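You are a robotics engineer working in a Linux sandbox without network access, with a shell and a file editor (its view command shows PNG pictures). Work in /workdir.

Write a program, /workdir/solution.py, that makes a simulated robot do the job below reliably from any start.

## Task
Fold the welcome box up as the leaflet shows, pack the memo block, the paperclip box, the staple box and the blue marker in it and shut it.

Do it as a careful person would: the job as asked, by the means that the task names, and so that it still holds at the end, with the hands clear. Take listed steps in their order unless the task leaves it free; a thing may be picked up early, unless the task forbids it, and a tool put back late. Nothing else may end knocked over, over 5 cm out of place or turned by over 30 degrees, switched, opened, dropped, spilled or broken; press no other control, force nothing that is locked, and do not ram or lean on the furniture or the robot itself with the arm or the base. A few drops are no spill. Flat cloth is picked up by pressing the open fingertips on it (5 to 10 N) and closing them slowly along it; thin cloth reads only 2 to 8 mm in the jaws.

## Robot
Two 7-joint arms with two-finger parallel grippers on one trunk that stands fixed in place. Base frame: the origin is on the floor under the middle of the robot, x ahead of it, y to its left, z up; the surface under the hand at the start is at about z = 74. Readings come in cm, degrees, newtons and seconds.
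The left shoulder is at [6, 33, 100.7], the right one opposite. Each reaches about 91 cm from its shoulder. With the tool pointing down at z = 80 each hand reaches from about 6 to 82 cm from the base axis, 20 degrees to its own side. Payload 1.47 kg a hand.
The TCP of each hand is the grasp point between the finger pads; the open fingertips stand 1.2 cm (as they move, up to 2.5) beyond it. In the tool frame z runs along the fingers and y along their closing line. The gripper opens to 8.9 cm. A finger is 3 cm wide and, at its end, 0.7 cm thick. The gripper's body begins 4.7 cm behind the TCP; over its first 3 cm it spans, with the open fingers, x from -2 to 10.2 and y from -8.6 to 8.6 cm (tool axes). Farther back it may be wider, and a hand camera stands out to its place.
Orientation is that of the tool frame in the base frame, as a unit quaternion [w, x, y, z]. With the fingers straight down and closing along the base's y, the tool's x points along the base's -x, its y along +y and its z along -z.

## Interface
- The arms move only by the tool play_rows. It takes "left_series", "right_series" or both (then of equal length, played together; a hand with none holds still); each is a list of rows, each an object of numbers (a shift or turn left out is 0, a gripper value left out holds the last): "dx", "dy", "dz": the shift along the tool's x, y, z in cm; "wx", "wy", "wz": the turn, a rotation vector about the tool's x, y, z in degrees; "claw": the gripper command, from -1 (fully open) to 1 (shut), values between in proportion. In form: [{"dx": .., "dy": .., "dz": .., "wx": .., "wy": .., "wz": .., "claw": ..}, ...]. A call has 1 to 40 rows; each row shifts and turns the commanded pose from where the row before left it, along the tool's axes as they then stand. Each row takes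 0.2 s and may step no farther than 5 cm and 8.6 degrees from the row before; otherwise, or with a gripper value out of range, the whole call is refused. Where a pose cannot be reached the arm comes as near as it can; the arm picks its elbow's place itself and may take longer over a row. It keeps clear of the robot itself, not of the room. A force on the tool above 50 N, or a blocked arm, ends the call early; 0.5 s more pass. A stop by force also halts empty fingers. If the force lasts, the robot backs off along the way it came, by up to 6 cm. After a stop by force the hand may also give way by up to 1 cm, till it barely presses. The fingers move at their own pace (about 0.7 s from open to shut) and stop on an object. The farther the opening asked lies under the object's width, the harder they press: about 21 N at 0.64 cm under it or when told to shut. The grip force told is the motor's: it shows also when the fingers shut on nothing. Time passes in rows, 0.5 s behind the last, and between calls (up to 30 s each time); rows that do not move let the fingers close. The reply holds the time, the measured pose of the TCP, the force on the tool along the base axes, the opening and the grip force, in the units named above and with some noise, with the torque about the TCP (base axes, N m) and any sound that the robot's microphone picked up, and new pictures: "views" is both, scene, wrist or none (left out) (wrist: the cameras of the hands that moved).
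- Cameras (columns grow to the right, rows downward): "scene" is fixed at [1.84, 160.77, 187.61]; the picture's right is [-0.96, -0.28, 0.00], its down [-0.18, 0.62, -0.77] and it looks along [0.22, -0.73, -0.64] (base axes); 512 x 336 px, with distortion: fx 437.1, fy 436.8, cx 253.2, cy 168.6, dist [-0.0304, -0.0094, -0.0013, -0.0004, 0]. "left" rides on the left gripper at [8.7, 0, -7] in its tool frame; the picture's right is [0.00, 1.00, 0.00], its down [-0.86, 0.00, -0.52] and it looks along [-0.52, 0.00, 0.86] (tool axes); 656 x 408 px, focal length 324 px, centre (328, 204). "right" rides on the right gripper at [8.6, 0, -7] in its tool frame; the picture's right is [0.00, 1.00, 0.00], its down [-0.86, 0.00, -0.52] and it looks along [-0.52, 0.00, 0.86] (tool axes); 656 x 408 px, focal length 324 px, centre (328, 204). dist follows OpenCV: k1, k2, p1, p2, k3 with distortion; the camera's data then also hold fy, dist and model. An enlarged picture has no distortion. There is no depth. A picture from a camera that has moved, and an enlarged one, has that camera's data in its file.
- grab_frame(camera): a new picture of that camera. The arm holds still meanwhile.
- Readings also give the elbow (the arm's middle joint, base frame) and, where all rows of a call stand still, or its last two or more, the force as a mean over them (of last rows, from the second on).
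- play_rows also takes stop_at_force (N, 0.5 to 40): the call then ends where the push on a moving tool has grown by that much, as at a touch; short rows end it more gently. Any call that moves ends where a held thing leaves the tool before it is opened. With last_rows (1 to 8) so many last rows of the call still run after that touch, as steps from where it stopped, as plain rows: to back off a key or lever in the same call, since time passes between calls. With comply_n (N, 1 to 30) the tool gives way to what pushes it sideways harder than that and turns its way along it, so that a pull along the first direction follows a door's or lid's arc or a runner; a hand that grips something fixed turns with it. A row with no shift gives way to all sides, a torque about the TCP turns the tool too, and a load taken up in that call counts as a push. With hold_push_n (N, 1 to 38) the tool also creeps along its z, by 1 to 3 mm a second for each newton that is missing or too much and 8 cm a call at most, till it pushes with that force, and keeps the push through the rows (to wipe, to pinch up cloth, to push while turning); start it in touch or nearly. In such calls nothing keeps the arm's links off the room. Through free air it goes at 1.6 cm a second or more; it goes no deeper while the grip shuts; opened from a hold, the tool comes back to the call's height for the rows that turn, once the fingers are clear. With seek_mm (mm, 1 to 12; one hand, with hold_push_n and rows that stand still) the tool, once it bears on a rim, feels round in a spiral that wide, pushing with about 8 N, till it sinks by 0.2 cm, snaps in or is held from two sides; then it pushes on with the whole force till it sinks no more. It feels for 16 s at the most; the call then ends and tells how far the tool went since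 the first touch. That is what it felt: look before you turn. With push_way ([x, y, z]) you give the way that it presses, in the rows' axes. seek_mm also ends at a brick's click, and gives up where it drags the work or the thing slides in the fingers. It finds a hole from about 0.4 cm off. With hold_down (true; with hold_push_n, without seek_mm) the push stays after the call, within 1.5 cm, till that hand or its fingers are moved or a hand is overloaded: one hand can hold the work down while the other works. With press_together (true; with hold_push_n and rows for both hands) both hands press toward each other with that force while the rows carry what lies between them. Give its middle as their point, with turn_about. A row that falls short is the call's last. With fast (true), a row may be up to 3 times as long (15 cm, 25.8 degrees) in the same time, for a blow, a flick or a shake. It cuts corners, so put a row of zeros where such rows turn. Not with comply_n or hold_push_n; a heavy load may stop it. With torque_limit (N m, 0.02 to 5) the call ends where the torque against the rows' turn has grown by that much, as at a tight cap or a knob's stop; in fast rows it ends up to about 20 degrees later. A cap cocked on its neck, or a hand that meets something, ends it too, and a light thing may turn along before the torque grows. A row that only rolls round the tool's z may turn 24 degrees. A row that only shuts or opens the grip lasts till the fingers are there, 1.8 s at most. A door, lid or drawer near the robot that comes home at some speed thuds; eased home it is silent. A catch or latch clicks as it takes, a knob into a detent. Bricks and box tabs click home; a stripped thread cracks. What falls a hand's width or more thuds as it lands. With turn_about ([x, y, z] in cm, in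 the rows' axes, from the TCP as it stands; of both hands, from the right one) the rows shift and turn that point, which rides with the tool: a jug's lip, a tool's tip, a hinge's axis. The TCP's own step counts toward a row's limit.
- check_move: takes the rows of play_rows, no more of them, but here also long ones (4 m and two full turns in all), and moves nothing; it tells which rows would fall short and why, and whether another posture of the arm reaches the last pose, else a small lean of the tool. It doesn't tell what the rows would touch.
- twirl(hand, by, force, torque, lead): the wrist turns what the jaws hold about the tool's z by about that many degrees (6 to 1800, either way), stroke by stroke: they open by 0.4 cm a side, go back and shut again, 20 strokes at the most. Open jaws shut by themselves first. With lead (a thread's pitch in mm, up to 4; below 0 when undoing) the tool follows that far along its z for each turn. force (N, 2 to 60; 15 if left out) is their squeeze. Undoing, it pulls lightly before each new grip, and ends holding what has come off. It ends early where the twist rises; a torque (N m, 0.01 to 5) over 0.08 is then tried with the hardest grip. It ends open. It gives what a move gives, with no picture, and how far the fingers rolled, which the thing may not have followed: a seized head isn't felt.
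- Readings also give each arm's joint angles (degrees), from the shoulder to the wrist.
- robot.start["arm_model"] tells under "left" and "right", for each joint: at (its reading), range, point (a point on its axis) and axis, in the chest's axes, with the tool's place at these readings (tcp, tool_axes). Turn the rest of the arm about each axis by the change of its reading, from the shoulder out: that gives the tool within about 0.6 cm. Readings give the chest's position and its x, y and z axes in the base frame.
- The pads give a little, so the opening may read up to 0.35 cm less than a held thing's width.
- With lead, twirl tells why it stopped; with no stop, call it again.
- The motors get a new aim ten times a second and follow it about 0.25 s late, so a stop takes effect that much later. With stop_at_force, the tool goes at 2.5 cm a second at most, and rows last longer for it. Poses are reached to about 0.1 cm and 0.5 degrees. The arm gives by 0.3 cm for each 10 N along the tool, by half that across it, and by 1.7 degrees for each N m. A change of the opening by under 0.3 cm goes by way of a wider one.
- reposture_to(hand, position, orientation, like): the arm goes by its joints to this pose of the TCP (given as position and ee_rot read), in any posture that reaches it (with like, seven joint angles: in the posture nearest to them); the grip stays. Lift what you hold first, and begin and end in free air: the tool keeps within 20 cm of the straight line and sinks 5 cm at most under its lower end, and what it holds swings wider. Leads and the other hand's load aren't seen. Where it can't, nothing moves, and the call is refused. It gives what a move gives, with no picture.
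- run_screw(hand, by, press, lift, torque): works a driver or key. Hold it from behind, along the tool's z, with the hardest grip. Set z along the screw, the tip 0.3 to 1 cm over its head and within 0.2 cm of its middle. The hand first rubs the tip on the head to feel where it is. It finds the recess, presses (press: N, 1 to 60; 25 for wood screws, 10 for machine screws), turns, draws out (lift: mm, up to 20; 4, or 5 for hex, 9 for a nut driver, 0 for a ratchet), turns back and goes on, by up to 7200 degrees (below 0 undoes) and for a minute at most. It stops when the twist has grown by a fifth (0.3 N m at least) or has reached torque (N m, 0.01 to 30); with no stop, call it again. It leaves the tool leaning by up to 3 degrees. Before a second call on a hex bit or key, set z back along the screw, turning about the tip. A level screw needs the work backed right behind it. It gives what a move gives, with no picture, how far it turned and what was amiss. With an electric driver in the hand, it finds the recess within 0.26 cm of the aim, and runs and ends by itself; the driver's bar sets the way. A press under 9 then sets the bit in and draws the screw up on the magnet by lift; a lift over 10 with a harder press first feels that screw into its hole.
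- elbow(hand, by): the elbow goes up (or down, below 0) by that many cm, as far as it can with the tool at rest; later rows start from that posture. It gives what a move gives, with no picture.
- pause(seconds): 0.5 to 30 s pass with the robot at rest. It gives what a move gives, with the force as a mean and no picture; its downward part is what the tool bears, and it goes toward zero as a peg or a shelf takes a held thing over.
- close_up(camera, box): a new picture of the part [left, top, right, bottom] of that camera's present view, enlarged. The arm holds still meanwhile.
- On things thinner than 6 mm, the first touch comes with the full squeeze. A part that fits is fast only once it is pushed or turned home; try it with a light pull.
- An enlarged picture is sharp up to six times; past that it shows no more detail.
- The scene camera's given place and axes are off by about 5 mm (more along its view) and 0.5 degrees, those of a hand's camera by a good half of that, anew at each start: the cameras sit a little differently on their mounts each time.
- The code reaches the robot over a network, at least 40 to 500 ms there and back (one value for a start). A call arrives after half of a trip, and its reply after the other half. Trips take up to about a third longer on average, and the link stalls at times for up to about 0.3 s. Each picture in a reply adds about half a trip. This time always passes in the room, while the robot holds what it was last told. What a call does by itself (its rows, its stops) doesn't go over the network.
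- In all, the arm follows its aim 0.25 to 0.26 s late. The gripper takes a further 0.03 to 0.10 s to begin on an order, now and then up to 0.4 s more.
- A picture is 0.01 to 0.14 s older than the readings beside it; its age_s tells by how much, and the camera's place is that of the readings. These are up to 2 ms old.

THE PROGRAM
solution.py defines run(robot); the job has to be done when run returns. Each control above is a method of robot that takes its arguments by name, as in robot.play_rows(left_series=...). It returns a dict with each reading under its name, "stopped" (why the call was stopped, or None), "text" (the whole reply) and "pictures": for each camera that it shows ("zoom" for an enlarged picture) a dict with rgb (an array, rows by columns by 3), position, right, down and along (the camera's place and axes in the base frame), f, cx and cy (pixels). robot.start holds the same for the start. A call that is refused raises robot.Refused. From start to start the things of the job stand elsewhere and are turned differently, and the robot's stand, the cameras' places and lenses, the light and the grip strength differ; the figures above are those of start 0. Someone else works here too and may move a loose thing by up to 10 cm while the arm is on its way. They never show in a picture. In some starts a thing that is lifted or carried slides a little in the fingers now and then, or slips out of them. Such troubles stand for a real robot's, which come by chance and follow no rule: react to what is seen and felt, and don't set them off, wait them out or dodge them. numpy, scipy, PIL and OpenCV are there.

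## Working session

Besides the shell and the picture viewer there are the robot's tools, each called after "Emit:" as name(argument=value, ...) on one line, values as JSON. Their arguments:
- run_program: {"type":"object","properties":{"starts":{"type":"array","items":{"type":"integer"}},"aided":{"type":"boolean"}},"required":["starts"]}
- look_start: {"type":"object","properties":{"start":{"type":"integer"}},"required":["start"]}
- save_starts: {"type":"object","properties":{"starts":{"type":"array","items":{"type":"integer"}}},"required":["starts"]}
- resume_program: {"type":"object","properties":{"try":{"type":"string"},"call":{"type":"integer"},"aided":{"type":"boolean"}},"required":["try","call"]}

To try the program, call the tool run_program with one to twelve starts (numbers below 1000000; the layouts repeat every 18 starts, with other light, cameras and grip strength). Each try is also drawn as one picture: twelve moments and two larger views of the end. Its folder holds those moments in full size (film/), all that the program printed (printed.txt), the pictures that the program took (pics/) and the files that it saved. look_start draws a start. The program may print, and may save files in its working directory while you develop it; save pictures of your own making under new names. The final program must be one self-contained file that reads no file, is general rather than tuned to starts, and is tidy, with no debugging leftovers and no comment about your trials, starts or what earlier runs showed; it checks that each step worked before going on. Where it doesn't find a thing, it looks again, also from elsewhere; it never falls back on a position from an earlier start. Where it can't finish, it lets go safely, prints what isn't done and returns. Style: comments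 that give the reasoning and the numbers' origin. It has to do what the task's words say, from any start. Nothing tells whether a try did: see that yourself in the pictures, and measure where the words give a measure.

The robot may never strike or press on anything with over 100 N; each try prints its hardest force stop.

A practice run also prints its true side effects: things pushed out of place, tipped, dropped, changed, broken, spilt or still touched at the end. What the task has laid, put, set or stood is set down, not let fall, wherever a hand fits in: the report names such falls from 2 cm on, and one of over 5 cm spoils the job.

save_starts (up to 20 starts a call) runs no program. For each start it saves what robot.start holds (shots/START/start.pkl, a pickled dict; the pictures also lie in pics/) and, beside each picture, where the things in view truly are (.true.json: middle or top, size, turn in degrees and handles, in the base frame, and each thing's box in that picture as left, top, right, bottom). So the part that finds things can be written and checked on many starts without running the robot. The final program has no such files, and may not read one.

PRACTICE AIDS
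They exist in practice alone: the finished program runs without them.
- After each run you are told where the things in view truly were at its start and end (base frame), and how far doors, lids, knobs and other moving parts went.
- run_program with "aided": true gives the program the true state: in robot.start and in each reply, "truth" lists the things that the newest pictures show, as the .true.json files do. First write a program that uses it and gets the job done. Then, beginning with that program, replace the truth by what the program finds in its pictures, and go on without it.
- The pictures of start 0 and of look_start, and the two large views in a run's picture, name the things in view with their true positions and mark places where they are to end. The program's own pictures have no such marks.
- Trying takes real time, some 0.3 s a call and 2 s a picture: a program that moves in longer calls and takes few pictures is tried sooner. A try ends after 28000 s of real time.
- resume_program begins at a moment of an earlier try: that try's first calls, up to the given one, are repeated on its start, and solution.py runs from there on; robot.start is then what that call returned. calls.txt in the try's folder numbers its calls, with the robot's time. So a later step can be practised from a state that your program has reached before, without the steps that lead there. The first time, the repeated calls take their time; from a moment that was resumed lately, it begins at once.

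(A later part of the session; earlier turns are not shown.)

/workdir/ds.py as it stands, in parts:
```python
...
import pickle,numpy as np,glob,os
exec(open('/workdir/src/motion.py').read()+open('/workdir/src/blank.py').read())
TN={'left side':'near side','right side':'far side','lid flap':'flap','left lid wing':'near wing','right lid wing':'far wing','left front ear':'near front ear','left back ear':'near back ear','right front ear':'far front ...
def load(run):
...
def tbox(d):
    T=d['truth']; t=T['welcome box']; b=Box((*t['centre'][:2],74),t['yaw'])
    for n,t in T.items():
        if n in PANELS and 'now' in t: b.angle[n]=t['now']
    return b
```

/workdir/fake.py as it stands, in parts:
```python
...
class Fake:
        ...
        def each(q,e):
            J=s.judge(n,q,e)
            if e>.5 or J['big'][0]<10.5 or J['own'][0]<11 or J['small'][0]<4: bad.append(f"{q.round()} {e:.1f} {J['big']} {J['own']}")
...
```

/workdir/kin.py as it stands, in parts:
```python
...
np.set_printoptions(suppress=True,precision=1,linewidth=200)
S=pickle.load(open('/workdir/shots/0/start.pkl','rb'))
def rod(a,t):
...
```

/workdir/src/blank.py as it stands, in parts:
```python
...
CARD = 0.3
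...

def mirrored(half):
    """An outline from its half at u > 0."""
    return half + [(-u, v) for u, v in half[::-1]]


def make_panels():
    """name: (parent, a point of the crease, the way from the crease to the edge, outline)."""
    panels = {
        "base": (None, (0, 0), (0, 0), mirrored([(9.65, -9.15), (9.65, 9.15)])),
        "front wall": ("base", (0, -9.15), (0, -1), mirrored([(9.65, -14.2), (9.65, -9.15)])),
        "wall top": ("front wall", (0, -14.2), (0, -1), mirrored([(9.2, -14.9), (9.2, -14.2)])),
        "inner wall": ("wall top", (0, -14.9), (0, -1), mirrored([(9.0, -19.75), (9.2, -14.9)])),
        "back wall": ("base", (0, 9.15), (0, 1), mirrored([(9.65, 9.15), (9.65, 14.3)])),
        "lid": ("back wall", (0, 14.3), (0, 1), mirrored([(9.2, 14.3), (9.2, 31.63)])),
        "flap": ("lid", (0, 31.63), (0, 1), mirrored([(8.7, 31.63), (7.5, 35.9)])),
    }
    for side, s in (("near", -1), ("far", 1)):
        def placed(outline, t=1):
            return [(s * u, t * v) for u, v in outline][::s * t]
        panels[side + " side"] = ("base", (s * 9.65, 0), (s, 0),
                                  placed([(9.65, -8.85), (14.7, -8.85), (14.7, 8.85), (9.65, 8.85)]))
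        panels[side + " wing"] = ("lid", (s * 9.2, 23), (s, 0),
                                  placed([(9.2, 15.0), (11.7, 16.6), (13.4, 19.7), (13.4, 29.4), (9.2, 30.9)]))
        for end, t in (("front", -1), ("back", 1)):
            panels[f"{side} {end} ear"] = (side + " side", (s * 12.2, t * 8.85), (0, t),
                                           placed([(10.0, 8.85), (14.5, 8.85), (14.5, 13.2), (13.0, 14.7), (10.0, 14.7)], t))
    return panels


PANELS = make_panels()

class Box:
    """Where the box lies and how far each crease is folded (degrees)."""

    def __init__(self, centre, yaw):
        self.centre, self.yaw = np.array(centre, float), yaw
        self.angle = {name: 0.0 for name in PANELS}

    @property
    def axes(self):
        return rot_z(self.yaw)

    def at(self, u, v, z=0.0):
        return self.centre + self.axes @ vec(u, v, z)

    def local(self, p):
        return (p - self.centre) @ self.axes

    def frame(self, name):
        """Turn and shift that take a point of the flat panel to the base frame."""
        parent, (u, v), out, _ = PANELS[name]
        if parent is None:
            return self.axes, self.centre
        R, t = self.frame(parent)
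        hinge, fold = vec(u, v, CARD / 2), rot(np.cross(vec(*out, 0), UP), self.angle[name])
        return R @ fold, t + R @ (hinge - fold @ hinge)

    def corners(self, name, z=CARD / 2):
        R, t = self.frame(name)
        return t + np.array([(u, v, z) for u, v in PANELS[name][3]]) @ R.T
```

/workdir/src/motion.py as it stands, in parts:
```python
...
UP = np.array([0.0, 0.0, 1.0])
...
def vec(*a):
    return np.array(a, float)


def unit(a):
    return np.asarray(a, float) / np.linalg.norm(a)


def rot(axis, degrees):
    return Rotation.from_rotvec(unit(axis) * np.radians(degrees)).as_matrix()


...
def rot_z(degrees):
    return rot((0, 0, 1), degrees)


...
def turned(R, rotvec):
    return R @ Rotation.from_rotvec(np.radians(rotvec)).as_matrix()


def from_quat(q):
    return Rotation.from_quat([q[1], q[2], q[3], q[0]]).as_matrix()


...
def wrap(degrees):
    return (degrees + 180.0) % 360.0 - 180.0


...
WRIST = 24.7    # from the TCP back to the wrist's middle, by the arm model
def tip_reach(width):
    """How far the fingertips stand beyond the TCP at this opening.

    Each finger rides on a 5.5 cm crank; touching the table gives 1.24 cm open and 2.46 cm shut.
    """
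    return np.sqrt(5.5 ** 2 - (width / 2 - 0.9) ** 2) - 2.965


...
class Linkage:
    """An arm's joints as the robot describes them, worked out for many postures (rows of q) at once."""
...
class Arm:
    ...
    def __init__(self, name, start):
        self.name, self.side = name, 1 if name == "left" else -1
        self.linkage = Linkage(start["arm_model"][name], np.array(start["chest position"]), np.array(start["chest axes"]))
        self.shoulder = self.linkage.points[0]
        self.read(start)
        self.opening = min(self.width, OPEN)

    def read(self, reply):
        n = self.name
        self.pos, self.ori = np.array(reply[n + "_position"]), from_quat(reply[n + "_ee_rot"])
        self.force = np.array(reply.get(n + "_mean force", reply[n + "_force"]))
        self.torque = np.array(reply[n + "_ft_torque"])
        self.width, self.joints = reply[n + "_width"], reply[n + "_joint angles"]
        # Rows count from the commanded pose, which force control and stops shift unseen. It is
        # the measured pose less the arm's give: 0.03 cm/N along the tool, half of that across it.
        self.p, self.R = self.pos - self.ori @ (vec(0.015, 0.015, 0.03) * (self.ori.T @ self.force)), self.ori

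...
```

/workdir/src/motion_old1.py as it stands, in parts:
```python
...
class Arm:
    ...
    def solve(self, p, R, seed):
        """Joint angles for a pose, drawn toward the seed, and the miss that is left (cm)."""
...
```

View /workdir/v/a.png

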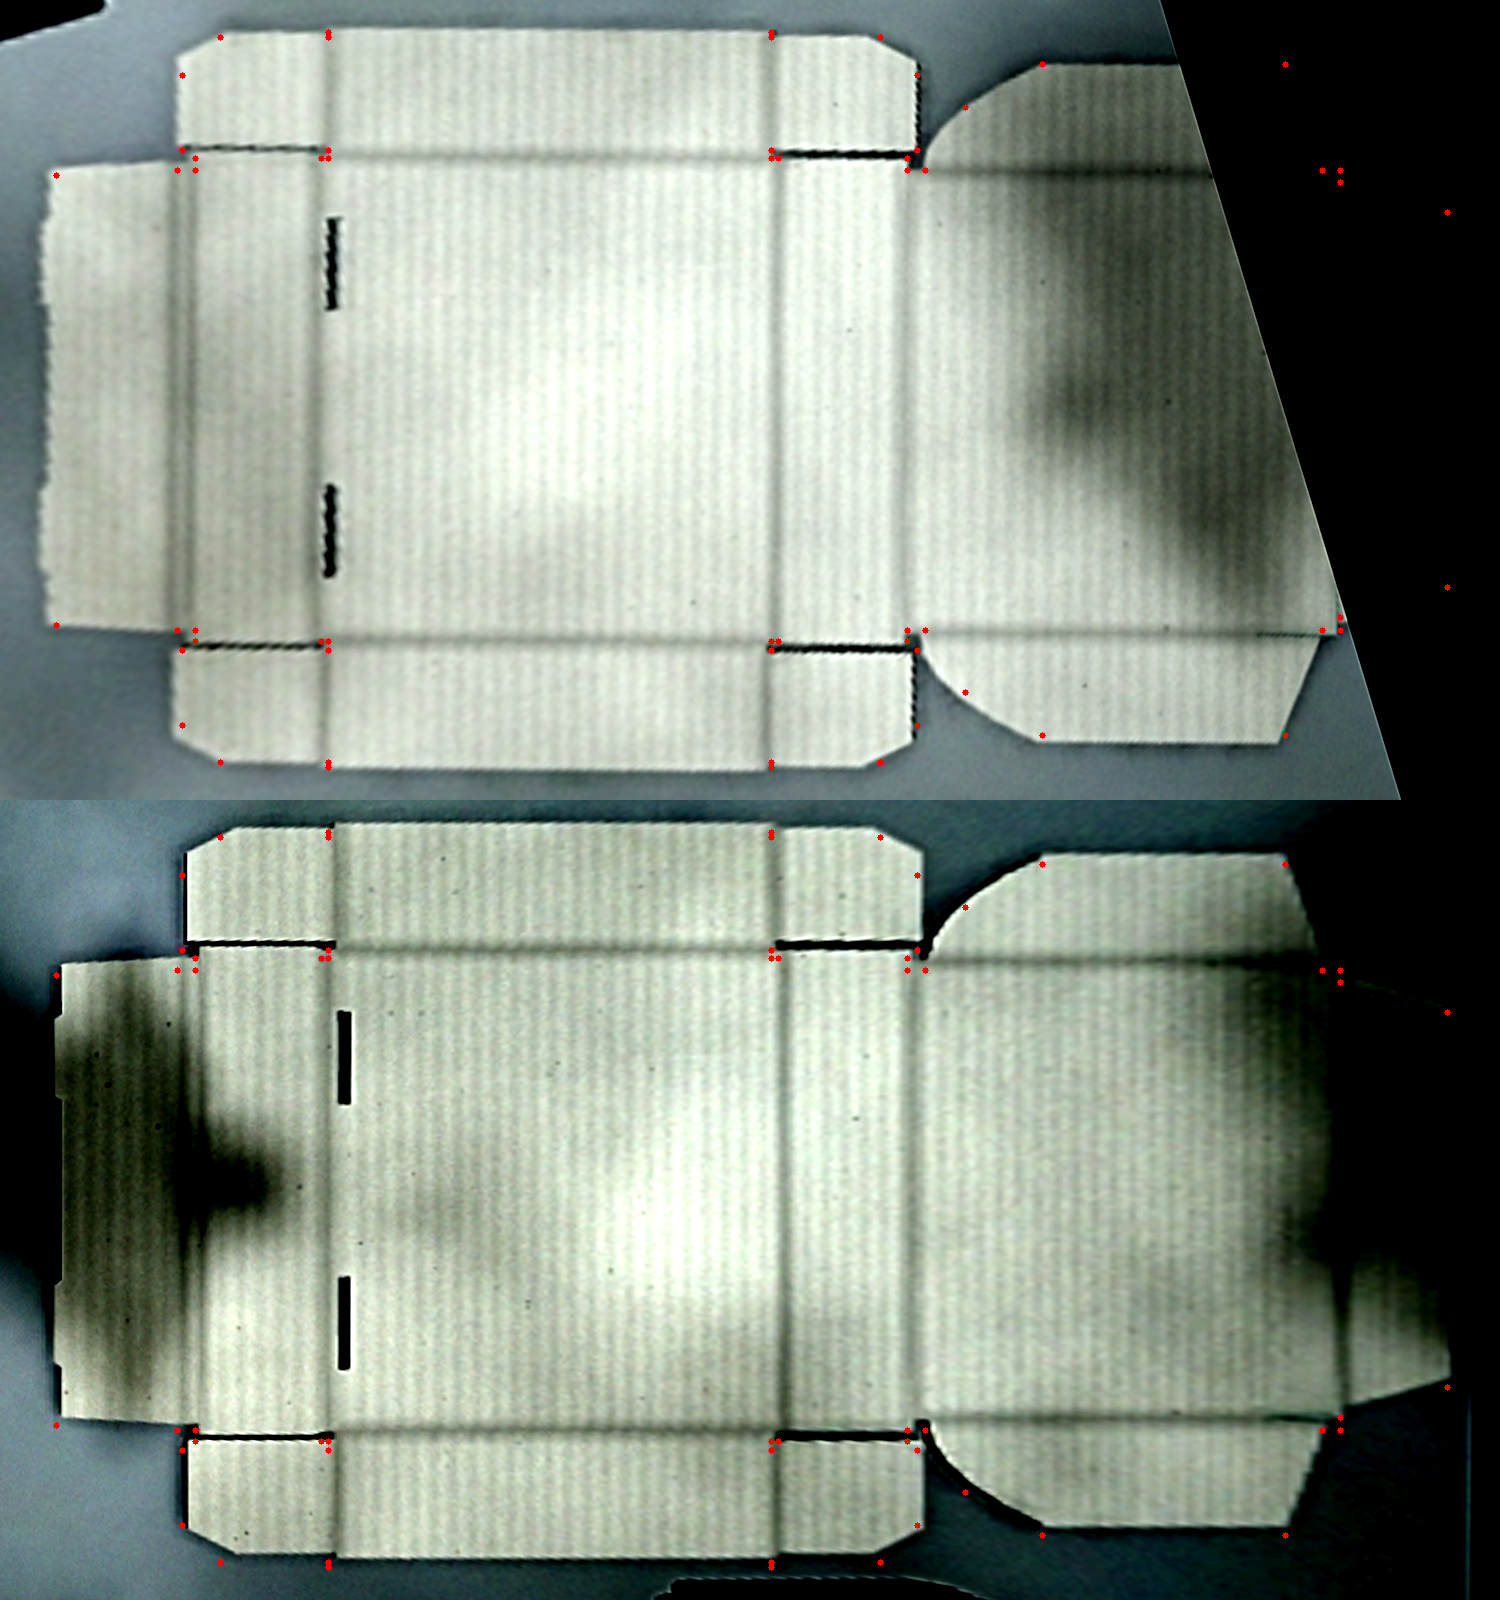

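```bash
cd /workdir && cp src/blank.py src/blank_old1.py && python3 - <<'E'
s=open('src/blank.py').read()
s=s.replace("mirrored([(9.2, -14.9), (9.2, -14.2)])","mirrored([(9.35, -14.9), (9.35, -14.2)])")
s=s.replace("mirrored([(9.0, -19.75), (9.2, -14.9)])","mirrored(\n            [(3.65, -19.75), (3.8, -20.05), (6.8, -20.05), (6.95, -19.75), (9.05, -19.75), (9.35, -14.9)])")
s=s.replace("[(9.2, 15.0), (11.7, 16.6), (13.4, 19.7), (13.4, 29.4), (9.2, 30.9)]","[(9.2, 14.95), (10.4, 15.4), (11.5, 16.5), (13.45, 19.5), (13.45, 29.2), (9.2, 30.7)]")
s=s.replace("[(10.0, 8.85), (14.5, 8.85), (14.5, 13.2), (13.0, 14.7), (10.0, 14.7)]","[(10.0, 8.85), (14.55, 8.85), (14.55, 12.8), (13.55, 14.7), (10.0, 14.7)]")
s=s.replace("mirrored([(8.7, 31.63), (7.5, 35.9)])","mirrored([(9.1, 31.63), (7.5, 35.9)])")
s=s[:s.index("class Box:")]+'''SLOTS = [[(u - 1.85, -8.7), (u - 1.85, -8.2), (u + 1.85, -8.2), (u + 1.85, -8.7)] for u in (-5.3, 5.3)]


def inside(outline, points):
    """Which points lie within an outline (even-odd rule)."""
    (x0, y0), (x1, y1) = np.array(outline).T[..., None], np.roll(outline, 1, 0).T[..., None]
    x, y = points.T[:2]
    return (((y0 > y) != (y1 > y)) & (((x - x0) * (y1 - y0) - (y - y0) * (x1 - x0)) * (y1 - y0) < 0)).sum(0) % 2 == 1


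def borne_by(name):
    """A panel and all that hang on it."""
    return [name] + [n for child in PANELS if PANELS[child][0] == name for n in borne_by(child)]


def trace(name):
    """Points 0.4 cm apart along a panel's cut edges, on both faces, and along its crease; each with its line's direction."""
    parent, hinge, out, outline = PANELS[name]
    cuts, crease = [], []
    for ring in [outline] + SLOTS * (parent is None):
        for a, b in zip(np.array(ring), np.roll(ring, -1, 0)):
            n, way = max(1, round(np.linalg.norm(b - a) / 0.4)), unit(b - a)
            points = a + np.outer((np.arange(n) + 0.5) / n, b - a)
            beyond = points + 0.05 * vec(way[1], -way[0])
            for point, joined in zip(points, np.any([inside(PANELS[other][3], beyond) for other in PANELS if other != name], 0)):
                if ring is not outline or not joined:
                    cuts += [(*point, z, *way, 0) for z in (0, CARD)]
                elif parent and abs((point - hinge) @ out) < 0.01:
                    crease.append((*point, CARD, *way, 0))
    return np.reshape(cuts, (-1, 2, 3)), np.reshape(crease, (-1, 2, 3))


TRACES = {name: trace(name) for name in PANELS}


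class Box:
    """Where the box lies and how far each crease is folded (degrees)."""

    def __init__(self, centre, yaw, angles=()):
        self.centre, self.yaw = np.array(centre, float), yaw
        self.angle = {**dict.fromkeys(PANELS, 0.0), **dict(angles)}

    @property
    def axes(self):
        return rot_z(self.yaw)

    def at(self, u, v, z=0.0):
        return self.centre + self.axes @ vec(u, v, z)

    def local(self, p):
        return (p - self.centre) @ self.axes

    def posed(self, angles=()):
        """A copy with some creases folded otherwise."""
        return Box(self.centre, self.yaw, {**self.angle, **dict(angles)})

    def frames(self):
        """For each panel, the turn and shift that take a point of the flat blank to the base frame."""
        frames = {"base": (self.axes, self.centre)}
        for name, (parent, hinge, out, _) in list(PANELS.items())[1:]:
            R, t = frames[parent]
            point, fold = vec(*hinge, CARD / 2), rot((out[1], -out[0], 0), self.angle[name])
            frames[name] = R @ fold, t + R @ (point - fold @ point)
        return frames

    def frame(self, name):
        return self.frames()[name]

    def corners(self, name):
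        R, t = self.frame(name)
        return t + np.array([(u, v, CARD / 2) for u, v in PANELS[name][3]]) @ R.T

    def edges(self, eye, names=PANELS):
        """The points of these panels' edges that show from `eye`, their directions, and the panel of each."""
        frames, lines, owners = self.frames(), [], []
        for name in names:
            (R, t), (cuts, crease), fold = frames[name], TRACES[name], min(self.angle[name], 120)
            if fold > 45:
                # A well folded crease shows as the line where the two inner faces meet.
                along = vec(*PANELS[name][2], 0) * CARD / 2 * np.tan(np.radians(fold / 2))
                cuts = np.vstack([cuts, crease + [along, 0 * along]])
            lines.append(cuts @ R.T + [t, 0 * t])
            owners += [name] * len(cuts)
        points, ways = np.vstack(lines).swapaxes(0, 1)
        shown = np.ones(len(points), bool)
        for name, (R, t) in frames.items():
            start, ends = (eye - t) @ R, (points - t) @ R
            for face in (0, CARD):
                share = (face - start[2]) / (ends[:, 2] - start[2] + 1e-9)
                before = (share > 0) & ((1 - share) * np.linalg.norm(ends - start, axis=1) > 0.1)
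                shown &= ~(before & inside(PANELS[name][3], start + share[:, None] * (ends - start)))
        return points[shown], ways[shown], np.array(owners)[shown]
'''
open('src/blank.py','w').write(s)
E
cat > src/sight.py <<'E'


# ---------------------------------------------------------------- seeing

BINS = 12   # directions that edges are sorted into


def blurred(image, sigma):
    return cv2.GaussianBlur(image, (0, 0), sigma)


def disc(radius):
    return cv2.getStructuringElement(cv2.MORPH_ELLIPSE, (2 * radius + 1,) * 2)


class View:
    """A hand camera's picture and its edges. `mount` holds the cm and degrees by which that camera sits off its given place."""

    def __init__(self, picture, mount):
        self.rgb, self.mount = picture["rgb"].astype(np.float32), mount
        self.given = np.array(picture["position"]), np.c_[picture["right"], picture["down"], picture["along"]]
        self.f, self.middle = picture["f"], vec(picture["cx"], picture["cy"]) - 0.5
        # Logarithms make an edge count the same in light and shade. The card is hardly brighter
        # than the table but warmer, so red against blue is a second channel.
        light = np.log(self.rgb + 10)
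        channels = np.dstack([light.mean(2), 1.5 * blurred(light[..., 0] - light[..., 2], 1)])
        fine, coarse = (self.slopes(blurred(channels, sigma)) for sigma in (1, 3))
        # Shadows are as steep at the coarse scale as at the fine one, and so drop out.
        sharp = np.maximum(0, np.sqrt(abs(fine)) - 0.9 * np.sqrt(abs(coarse)))
        self.strength, self.facing = sharp / (sharp + 0.012), fine / (abs(fine) + 1e-12)
        self.clear = np.ones(sharp.shape, bool)
        self.spread = {}

    @staticmethod
    def slopes(channels):
        """The squared gradient as a complex number, whose angle is the same for dark-light and light-dark edges."""
        down, right = np.gradient(channels, axis=(0, 1))
        return ((right + 1j * down) ** 2).sum(2).astype(np.complex64)

    def hide(self, points):
        """Leave out what lies behind the convex body with these corners."""
        pixels, depth = self.project(points)
        if (depth > 1).sum() > 2:
            outline = cv2.convexHull(np.clip(pixels[depth > 1], -3000, 3000).astype(np.int32))
            self.clear = cv2.fillConvexPoly(self.clear.astype(np.uint8), outline, 0) > 0
            self.strength = self.strength * self.clear

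    @property
    def eye(self):
        return self.given[0] + self.given[1] @ self.mount[:3]

    @property
    def axes(self):
        return turned(self.given[1], self.mount[3:])

    def project(self, points):
        seen = (points - self.eye) @ self.axes
        return self.middle + self.f * seen[..., :2] / np.maximum(seen[..., 2:], 0.01), seen[..., 2]

    def lines(self, points, ways):
        """Where pieces of edge lie in the picture, their normals there (complex), and whether they are in clear view."""
        pixels, depth = self.project(points)
        dx, dy = np.moveaxis(self.project(points + 0.01 * ways)[0] - pixels, -1, 0)
        height, width = self.clear.shape
        shown = (depth > 4) & (pixels > 2).all(-1) & (pixels < (width - 3, height - 3)).all(-1)
        pixels = pixels * shown[..., None]
        shown &= self.clear[pixels[..., 1].astype(int), pixels[..., 0].astype(int)]
        return pixels, np.exp(1j * np.arctan2(dx, -dy)), shown

    @staticmethod
    def agreement(facing, normals):
        """1 for an edge with this normal, a half at 16 degrees off."""
        return np.maximum(0, (facing * np.conj(normals) ** 2).real) ** 4

    def match(self, points, ways, slack):
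        """How much more edge there is than by chance within `slack` pixels of each piece; 0 for hidden pieces."""
        if slack not in self.spread:
            maps = [blurred(cv2.dilate(np.float32(self.strength * self.agreement(self.facing, np.exp(1j * np.pi * k / BINS))), disc(slack)), slack / 2)
                    for k in range(BINS)]
            self.spread[slack] = np.array([m - 0.7 * cv2.blur(m, (61, 61)) - 0.1 for m in maps])
        pixels, normals, shown = self.lines(points, ways)
        columns, rows = np.moveaxis(np.rint(pixels).astype(int), -1, 0)
        return shown * self.spread[slack][np.rint(np.angle(normals) * BINS / np.pi).astype(int) % BINS, rows, columns]

    def pull(self, pixels, normals, sigma):
        """How far along its normal the edge near each pixel lies, and how sure that is (0 to 1)."""
        offsets = np.linspace(-2.5, 2.5, 2 * int(3 * sigma) + 7) * sigma
        x, y = (np.float32(p[:, None] + n[:, None] * offsets) for p, n in zip(pixels.T, (normals.real, normals.imag)))
        strength, real, imag = (cv2.remap(np.float32(m), x, y, cv2.INTER_LINEAR) for m in (self.strength, self.facing.real, self.facing.imag))
        weight = strength * self.agreement(real + 1j * imag, normals[:, None]) * np.exp(-0.5 * (offsets / sigma) ** 2)
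        return weight ** 2 @ offsets / ((weight ** 2).sum(1) + 1e-9), weight.max(1)

    def sway(self, points, normals):
        """How many pixels each point moves along its normal for a cm along each base axis."""
        seen, n = (points - self.eye) @ self.axes, np.c_[normals.real, normals.imag]
        return self.f / seen[:, 2:] * np.c_[n, -(n * seen[:, :2]).sum(1) / seen[:, 2]] @ self.axes.T


def search(views, thing, reach, turn, step, names=PANELS):
    """Shift and turn a thing on the table to where its edges meet the pictures' best."""
    edges = [thing.edges(view.eye, names)[:2] for view in views]
    shifts = np.mgrid[-reach:reach + 0.01:step, -reach:reach + 0.01:step, :1].reshape(3, -1).T
    best = -np.inf, None, None
    # A turn of 3.5 degrees moves the blank's edges by about 1 cm.
    for angle in np.linspace(-turn, turn, 2 * int(np.ceil(turn / step / 3.5)) + 1):
        R, score = rot_z(angle), 0
        for view, (points, ways) in zip(views, edges):
            some = np.linspace(0, len(points) - 1, min(len(points), 300)).astype(int)
            moved = thing.centre + (points[some] - thing.centre) @ R.T + shifts[:, None]
            slack = int(np.clip(0.6 * step * view.f / np.linalg.norm(view.eye - thing.centre), 2, 8))
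            score = score + view.match(moved, ways[some] @ R.T, slack).sum(1)
        # Of two places that fit alike, the nearer one is taken.
        score = score - 1.5 * (np.sum(shifts ** 2, 1) / reach ** 2 + (angle / turn) ** 2)
        best = max(best, (score.max(), shifts[score.argmax()], angle), key=lambda b: b[0])
    thing.centre, thing.yaw = thing.centre + best[1], thing.yaw + best[2]
    return best[0]


def search_fold(views, box, name, low, high):
    """Set a crease to the angle at which the panels on it meet the pictures' edges best."""
    def score(angle):
        return sum(view.match(*box.posed({name: angle}).edges(view.eye, borne_by(name))[:2], 3).sum() for view in views)
    box.angle[name] = max(np.linspace(low, high, 41), key=score)


def refine(views, box, folds, place=(0.5, 1.5), mounts=(), sigmas=(5, 4, 3, 2.5, 2, 2, 1.5, 1.5)):
    """Least squares on the edges' distances, for the box's place, the creases in `folds` and the camera `mounts`.

    `place` and `folds` tell how many cm and degrees each may be off beforehand.
    """
    doubt = np.r_[place[0], place[0], place[1], list(folds.values()), ([0.3] * 6) * len(mounts)]
    moved = np.r_[np.zeros(3 + len(folds)), np.ravel(mounts)]
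    for sigma in sigmas:
        H, g, frames = np.diag(doubt ** -2.0), -moved / doubt ** 2, box.frames()
        for view in views:
            points, ways, owners = box.edges(view.eye)
            pixels, normals, shown = view.lines(points, ways)
            if not shown.any():
                continue
            points, owners = points[shown], owners[shown]
            offset, sure = view.pull(pixels[shown], normals[shown], sigma)
            sway = view.sway(points, normals[shown])

            def about(axis, point):
                return np.radians(np.sum(sway * np.cross(axis, points - point), 1))
            J = [sway[:, 0], sway[:, 1], about(UP, box.centre)]
            for name in folds:
                (R, t), (_, hinge, out, _) = frames[name], PANELS[name]
                J.append(about(R @ vec(out[1], -out[0], 0), t + R @ vec(*hinge, CARD / 2)) * np.isin(owners, borne_by(name)))
            for mount in mounts:
                own = mount is view.mount
                J += [-own * sway @ axis for axis in view.axes.T] + [-own * about(axis, view.eye) for axis in view.axes.T]
            # Neighbouring points err alike, so each counts as if it were 4 pixels off, and the model's 0.1 cm on top.
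            J, weight = np.transpose(J), sure / (4 ** 2 + 0.1 * np.sum(sway ** 2, 1))
            H, g = H + J.T @ (weight[:, None] * J), g + J.T @ (weight * offset)
        step = np.linalg.solve(H, g)
        moved += step
        box.centre, box.yaw = box.centre + vec(*step[:2], 0), box.yaw + step[2]
        for name, change in zip(folds, step[3:]):
            box.angle[name] += change
        for mount, change in zip(mounts, step[3 + len(folds):].reshape(-1, 6)):
            mount += change


def support(views, thing, names=PANELS):
    """Of the edge that should show, how many points there are and what share of them is found."""
    sure = []
    for view in views:
        pixels, normals, shown = view.lines(*thing.edges(view.eye, names)[:2])
        if shown.any():
            sure += list(view.pull(pixels[shown], normals[shown], 2)[1])
    return len(sure), np.mean(np.greater(sure, 0.2)) if sure else 0.0
E
cat > vt.py <<'E'
from ds import *
exec(open('/workdir/src/sight.py').read())
np.set_printoptions(suppress=True,precision=2,linewidth=200)
M=pickle.load(open('/workdir/shots/0/start.pkl','rb'))
LK={n:Linkage(M['arm_model'][n],np.array(M['chest position']),np.array(M['chest axes'])) for n in('left','right')}
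def mkview(d,mounts):
    v=View(d['pic'],mounts[d['cam']]); st=d['state']
    for n in('left','right'):
        p,R,w=np.array(st[n+'_position']),from_quat(st[n+'_ee_rot']),st[n+'_width']
        for body in hand_parts(p,R,w,n==d['cam']): v.hide(body)
    return v
def hand_parts(p,R,w,own):
    half,tip=w/2,tip_reach(w); parts=[]
    for s in(-1,1):
        parts.append([(x,s*y,z) for x in(-1.75,1.75) for y,z in((half-0.3,tip+0.2),(half+1.0,tip+0.2),(half-0.3,tip-4.5),(half+2.4,tip-3.5))])
        parts.append([(x,s*y,z) for x in(-2.2,2.2) for y,z in((half,tip-4),(half+2.6,tip-3.5),(0.5,-8),(half+4.2,-6))])
    if not own: parts+= [[(x,y,z) for x in(-4,4) for y in(-4.5,4.5) for z in(-6,-WRIST-4)],[(x,y,z) for x in(4,11) for y in(-2.5,2.5) for z in(-5,-11)]]
    return [p+np.array(b)@R.T for b in parts]
def draw(v,box,txt='',names=PANELS):
    im=np.ascontiguousarray(255*(v.rgb[...,::-1]/np.percentile(v.rgb,99.5)).clip(0,1)**0.8).astype('u1'); im[~v.clear,0]=120
    px,n,sh=v.lines(*box.edges(v.eye,names)[:2])
    if sh.any():
        sure=v.pull(px[sh],n[sh],2)[1]
        for q,s in zip(px[sh],sure): cv2.circle(im,(int(q[0]*8+.5),int(q[1]*8+.5)),8,(0,200,0) if s>0.2 else (0,0,255),-1,cv2.LINE_AA,3)
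    cv2.putText(im,txt,(5,20),0,0.6,(0,0,255),2); return im
def sheet(I,cols=2,w=1400):
    I=list(I)
    while len(I)%cols: I.append(I[0]*0)
    g=np.vstack([np.hstack(I[i:i+cols]) for i in range(0,len(I),cols)])
    if g.shape[1]>w: g=cv2.resize(g,None,fx=w/g.shape[1],fy=w/g.shape[1],interpolation=cv2.INTER_AREA)
    cv2.imwrite('/workdir/v/a.png',g)
def fine_truth(d):
    b=tbox(d); F=d['truth']; A=[];B=[]
    fr=b.frames()
    for n,t in d['fresh'].items():
        if n in PANELS and 'axis' in t and PANELS[n][0]=='base':
            o=PANELS[n][2]; A.append(wrap(np.degrees(np.arctan2(t['axis'][1],t['axis'][0]))-np.degrees(np.arctan2(-o[0],o[1]))))
    if A: b.yaw=float(np.mean(A))
    return b
def calib(D):
    mounts={'left':np.zeros(6),'right':np.zeros(6)}
    V=[mkview(d,mounts) for d in D[:6]]; box=tbox(D[0])
    refine(V,box,{},(2,5),list(mounts.values()),(8,6,5,4,3,3,2,2,1.5,1.5,1.5))
    return mounts,V,box
E
export OMP_NUM_THREADS=1; python3 - <<'E'
from vt import *
import time
for run in sorted(glob.glob('runs/052*')):
    D=load(run); t=time.time()
    mounts,V,box=calib(D); tb=fine_truth(D[2])
    print(run[-7:],(box.centre-tb.centre)[:2],round(box.yaw-tb.yaw,2),mounts['left'],mounts['right'],[round(support([v],box)[1],2) for v in V],round(time.time()-t,1))
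    if run.endswith('t16'): sheet([draw(v,box) for v in V[2:]]+[draw(V[0],box),cv2.cvtColor((V[0].strength*255).astype('u1'),cv2.COLOR_GRAY2BGR)])
E
```

```text
_start0 [ 0.15 -0.13] 0.03 [-0.07  0.33  0.48  0.07 -0.09  0.06] [-0.07  0.19 -0.28 -0.16 -0.2   0.2 ] [np.float64(0.97), np.float64(0.92), np.float64(0.97), np.float64(0.96), np.float64(0.98), np.float64(0.97)] 0.7
start11 [-0.02 -0.14] -0.09 [ 0.09  0.05  0.3   0.07 -0.04  0.04] [-0.23 -0.31 -0.22  0.03 -0.13  0.37] [np.float64(0.96), np.float64(0.95), np.float64(0.97), np.float64(0.98), np.float64(0.98), np.float64(0.97)] 0.8
start12 [-0.02 -0.02] 0.18 [ 0.13 -0.12 -0.04 -0.14  0.08 -0.19] [ 0.06  0.28  0.33 -0.06 -0.13 -0.03] [np.float64(0.96), np.float64(0.94), np.float64(0.97), np.float64(0.98), np.float64(0.97), np.float64(0.98)] 0.8
start15 [-0.01 -0.1 ] 0.26 [ 0.13 -0.09  0.23  0.09  0.    0.24] [-0.17 -0.31 -0.23 -0.    0.01 -0.08] [np.float64(0.95), np.float64(0.93), np.float64(0.97), np.float64(0.99), np.float64(0.95), np.float64(0.96)] 1.1
start16 [-0.06 -0.11] 0.51 [-0.01  0.13  0.   -0.15 -0.01 -0.01] [-0.18 -0.06  0.55  0.14  0.22 -0.01] [np.float64(0.96), np.float64(0.86), np.float64(0.96), np.float64(0.97), np.float64(0.97), np.float64(0.98)] 1.0
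start17 [0.09 0.03] 0.35 [-0.12  0.2   0.3  -0.34  0.02 -0.16] [-0.05  0.   -0.05  0.31  0.05  0.41] [np.float64(0.96), np.float64(0.92), np.float64(0.97), np.float64(0.95), np.float64(0.96), np.float64(0.96)] 0.9
_start3 [ 0.02 -0.1 ] -0.02 [-0.03 -0.3   0.02  0.1  -0.33 -0.11] [ 0.07  0.17  0.44 -0.08  0.11 -0.18] [np.float64(0.96), np.float64(0.96), np.float64(0.97), np.float64(0.98), np.float64(0.97), np.float64(0.98)] 1.0
_start7 [0.11 0.09] 0.27 [ 0.08  0.09  0.15 -0.16 -0.06  0.15] [ 0.05 -0.01  0.11  0.05  0.13  0.11] [np.float64(0.95), np.float64(0.96), np.float64(0.97), np.float64(0.98), np.float64(0.97), np.float64(0.96)] 1.0
_start8 [-0.13 -0.13] 0.31 [ 0.12 -0.2  -0.04  0.01  0.18 -0.16] [ 0.34  0.06  0.19 -0.03  0.22 -0.21] [np.float64(0.97), np.float64(0.96), np.float64(0.97), np.float64(0.98), np.float64(0.98), np.float64(0.97)] 1.0
_start9 [ 0.1  -0.16] -0.21 [-0.2   0.23 -0.08  0.17 -0.05 -0.02] [-0.19 -0.02 -0.05 -0.29  0.01  0.11] [np.float64(0.97), np.float64(0.94), np.float64(0.97), np.float64(0.98), np.float64(0.97), np.float64(0.96)] 0.9
```

View /workdir/v/a.png

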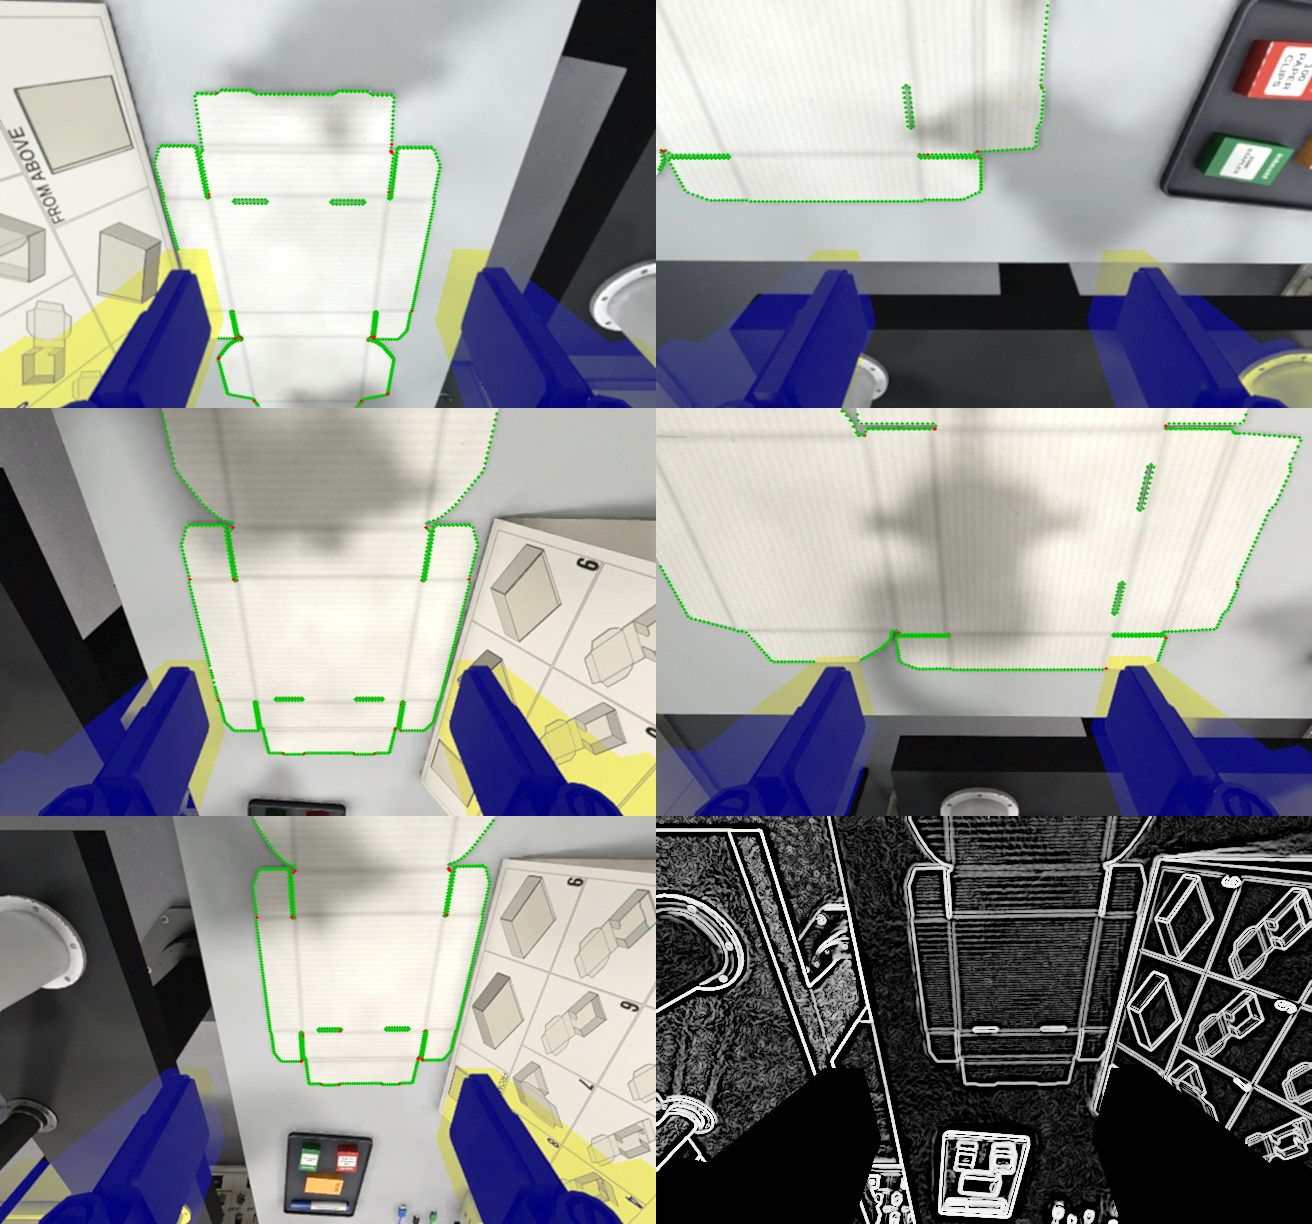

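```bash
cd /workdir && python3 - <<'E'
s=open('src/sight.py').read()
s=s.replace("""        sharp = np.maximum(0, np.sqrt(abs(fine)) - 0.9 * np.sqrt(abs(coarse)))
""","""        sharp = np.sqrt(abs(fine)) - 0.9 * np.sqrt(abs(coarse))
        sharp = np.maximum(0, sharp - 2 * np.median(abs(sharp)))
""")
open('src/sight.py','w').write(s)
s=open('vt.py').read()
s=s.replace("parts.append([(x,s*y,z) for x in(-2.2,2.2) for y,z in((half,tip-4),(half+2.6,tip-3.5),(0.5,-8),(half+4.2,-6))])","parts.append([(x,s*y,z) for x in(-2.0,2.0) for y,z in((half,tip-4.5),(half+2.4,tip-4.5),(0.5,-8),(half/2+5,-7))])")
s=s.replace("((half-0.3,tip+0.2),(half+1.0,tip+0.2),(half-0.3,tip-4.5),(half+2.4,tip-3.5))","((half-0.3,tip),(half+1.0,tip),(half-0.3,tip-4.5),(half+2.0,tip-4.5))")
open('vt.py','w').write(s)
E
cat > vt1.py <<'E'
from vt import *
import sys,collections,multiprocessing as mp
TAGS=sys.argv[1].split(',')
def one(run):
    D=load(run); mounts,V,_=calib(D); rng=np.random.default_rng(1); out=[]
    for d in D[6:]:
        tag=d['tag'].split(' 0.')[0].split(' 1.')[0]
        if tag not in TAGS and TAGS!=['all']: continue
        if 'welcome box' not in d['fresh'] and 'welcome box inside' not in d['fresh'] and tag!='x': stale=1
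        else: stale=0
        tb=fine_truth(d); 
        if d['truth']['welcome box']['tilt']>0.5: continue
        box=Box(tb.centre+vec(*rng.uniform(-1,1,2),0),tb.yaw+rng.uniform(-2.5,2.5),tb.angle)
        folds={}; wide={}
        for n,a in tb.angle.items():
            if 'ear' in n and a<60 and tb.angle[PANELS[n][0]]>45: box.angle[n]=-22; folds[n]=12
            elif abs(a)>3: box.angle[n]=a+rng.normal()*2; folds[n]=3
        if tb.angle['back wall']>20: folds['lid']=2
        v=[mkview(d,mounts)]
        sure=[n for n in PANELS if folds.get(n,0)<5]
        search(v,box,1.6,4,0.4,sure); refine(v,box,folds)
        e=tb.local(box.centre)[:2]
        ea={n:box.angle[n]-tb.angle[n] for n in folds if n in d['fresh']}
        out.append((tag+' '+d['cam'][0]+str(int(tb.angle['far side']>45)+int(tb.angle['inner wall']>45)+int(tb.angle['back wall']>20)),run[-7:],d['n'],e,box.yaw-tb.yaw,support(v,box),ea,stale,draw(v[0],box,f"{run[-4:]} {d['n']} {tag} {e}")))
    return out
if __name__=='__main__':
    R=sum(mp.Pool(2).map(one,sorted(glob.glob('runs/052*'))),[]); G=collections.defaultdict(list)
    for r in R: G[r[0]].append(r)
    for t,g in G.items():
        E=np.array([[*r[3],r[4]] for r in g]); S=np.array([r[5] for r in g])
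        print(f'{t:22s}{len(g):3d} med',np.median(E,0),'sd',E.std(0),'max',abs(E).max(0),'n',int(S[:,0].min()),'sup',round(S[:,1].min(),2),round(np.median(S[:,1]),2),'stale',sum(r[7] for r in g))
    R.sort(key=lambda r:-np.linalg.norm(r[3])); 
    for r in R[:8]: print(r[:6],r[7])
    sheet([r[-1] for r in R[:8]])
E
export OMP_NUM_THREADS=1; time python3 vt1.py "hold,near side,far side,done,pinch,far back ear,near back ear,far front ear,near front ear,ear done,front,front free"
```

```text
hold l0                10 med [0.03 0.09 0.13] sd [0.12 0.14 0.23] max [0.21 0.26 0.57] n 211 sup 0.95 0.98 stale 0
near side r0            9 med [-0.01 -0.01  0.08] sd [0.05 0.12 0.19] max [0.1  0.27 0.38] n 141 sup 0.97 1.0 stale 0
done r0                 9 med [-0.05 -0.05  0.22] sd [0.06 0.09 0.33] max [0.17 0.19 0.48] n 337 sup 0.84 0.91 stale 0
pinch r0                9 med [-0.02 -0.08  0.02] sd [0.07 0.12 0.23] max [0.17 0.37 0.49] n 378 sup 0.9 0.94 stale 0
hold r0                 9 med [ 0.02 -0.04  0.06] sd [0.08 0.07 0.23] max [0.18 0.19 0.39] n 283 sup 0.94 0.97 stale 0
far side l0             8 med [-0.03 -0.14  0.04] sd [0.16 0.13 0.2 ] max [0.25 0.29 0.36] n 169 sup 0.95 0.97 stale 0
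done l1                 8 med [ 0.02 -0.09  0.05] sd [0.16 0.15 0.23] max [0.37 0.32 0.43] n 330 sup 0.88 0.93 stale 0
pinch r1                3 med [-0.11 -0.11 -0.15] sd [0.08 0.12 0.25] max [0.13 0.34 0.5 ] n 425 sup 0.87 0.92 stale 0
hold r1                 8 med [0.08 0.06 0.13] sd [0.06 0.51 0.14] max [0.18 1.38 0.25] n 287 sup 0.94 0.97 stale 0
far back ear l1         8 med [ 0.    0.03 -0.16] sd [0.12 0.08 0.35] max [0.22 0.18 0.93] n 303 sup 0.85 0.96 stale 0
ear done l1            16 med [-0.    0.01  0.15] sd [0.11 0.13 0.24] max [0.19 0.28 0.6 ] n 351 sup 0.91 0.93 stale 0
near back ear l1        8 med [0.06 0.05 0.29] sd [0.15 0.14 0.18] max [0.23 0.31 0.57] n 201 sup 0.87 0.94 stale 0
pinch l1                8 med [0.05 0.02 0.28] sd [0.13 0.1  0.27] max [0.3  0.21 0.54] n 397 sup 0.91 0.94 stale 0
hold l1                 8 med [ 0.02  0.01 -0.  ] sd [0.1  0.11 0.33] max [0.18 0.21 0.59] n 305 sup 0.95 0.96 stale 0
far front ear r1        8 med [ 0.17 -0.13 -0.18] sd [0.04 0.09 0.25] max [0.24 0.33 0.76] n 331 sup 0.84 0.94 stale 0
ear done r1            16 med [ 0.03 -0.04  0.06] sd [0.08 0.1  0.27] max [0.19 0.24 0.78] n 407 sup 0.85 0.89 stale 0
near front ear r1       8 med [-0.03 -0.02 -0.22] sd [0.1  0.14 0.13] max [0.16 0.23 0.49] n 356 sup 0.84 0.89 stale 0
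front r1                8 med [ 0.2  -0.18 -0.39] sd [0.1  0.09 0.26] max [0.33 0.29 0.7 ] n 165 sup 0.92 0.96 stale 0
front free r1           8 med [ 0.02 -0.14 -0.17] sd [0.3 0.3 1.1] max [0.83 0.71 2.39] n 87 sup 0.61 0.9 stale 0
pinch r3               13 med [-0.09 -0.17  0.06] sd [0.09 0.09 0.21] max [0.15 0.25 0.42] n 374 sup 0.92 0.94 stale 0
hold r3                20 med [ 0.02 -0.09  0.22] sd [0.08 0.09 0.33] max [0.17 0.21 0.75] n 307 sup 0.87 0.95 stale 0
('hold r1', 'start15', 100, array([ 0.12, -1.38]), np.float64(-0.14510495666883427), (335, np.float64(0.9432835820895522))) 0
('front free r1', '_start3', 200, array([-0.83,  0.71]), np.float64(2.394081134174943), (97, np.float64(0.6082474226804123))) 0
('hold r1', 'start11', 101, array([ 0.05, -0.43]), np.float64(-0.028301958168292174), (346, np.float64(0.9624277456647399))) 0
('done l1', 'start11', 96, array([ 0.37, -0.21]), np.float64(-0.04206852819175566), (360, np.float64(0.875))) 0
('pinch r0', 'start15', 65, array([-0.17, -0.37]), np.float64(-0.29315220175204515), (417, np.float64(0.9328537170263789))) 0
('near back ear l1', 'start11', 122, array([ 0.23, -0.31]), np.float64(0.29491241400242174), (351, np.float64(0.9173789173789174))) 0
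('front r1', '_start7', 179, array([ 0.33, -0.16]), np.float64(-0.6234753474251207), (167, np.float64(0.9820359281437125))) 0
('pinch r1', '_start9', 100, array([-0.13, -0.34]), np.float64(-0.49548304035061363), (425, np.float64(0.8729411764705882))) 0
real	0m29.633s
user	0m56.343s
sys	0m1.425s
```

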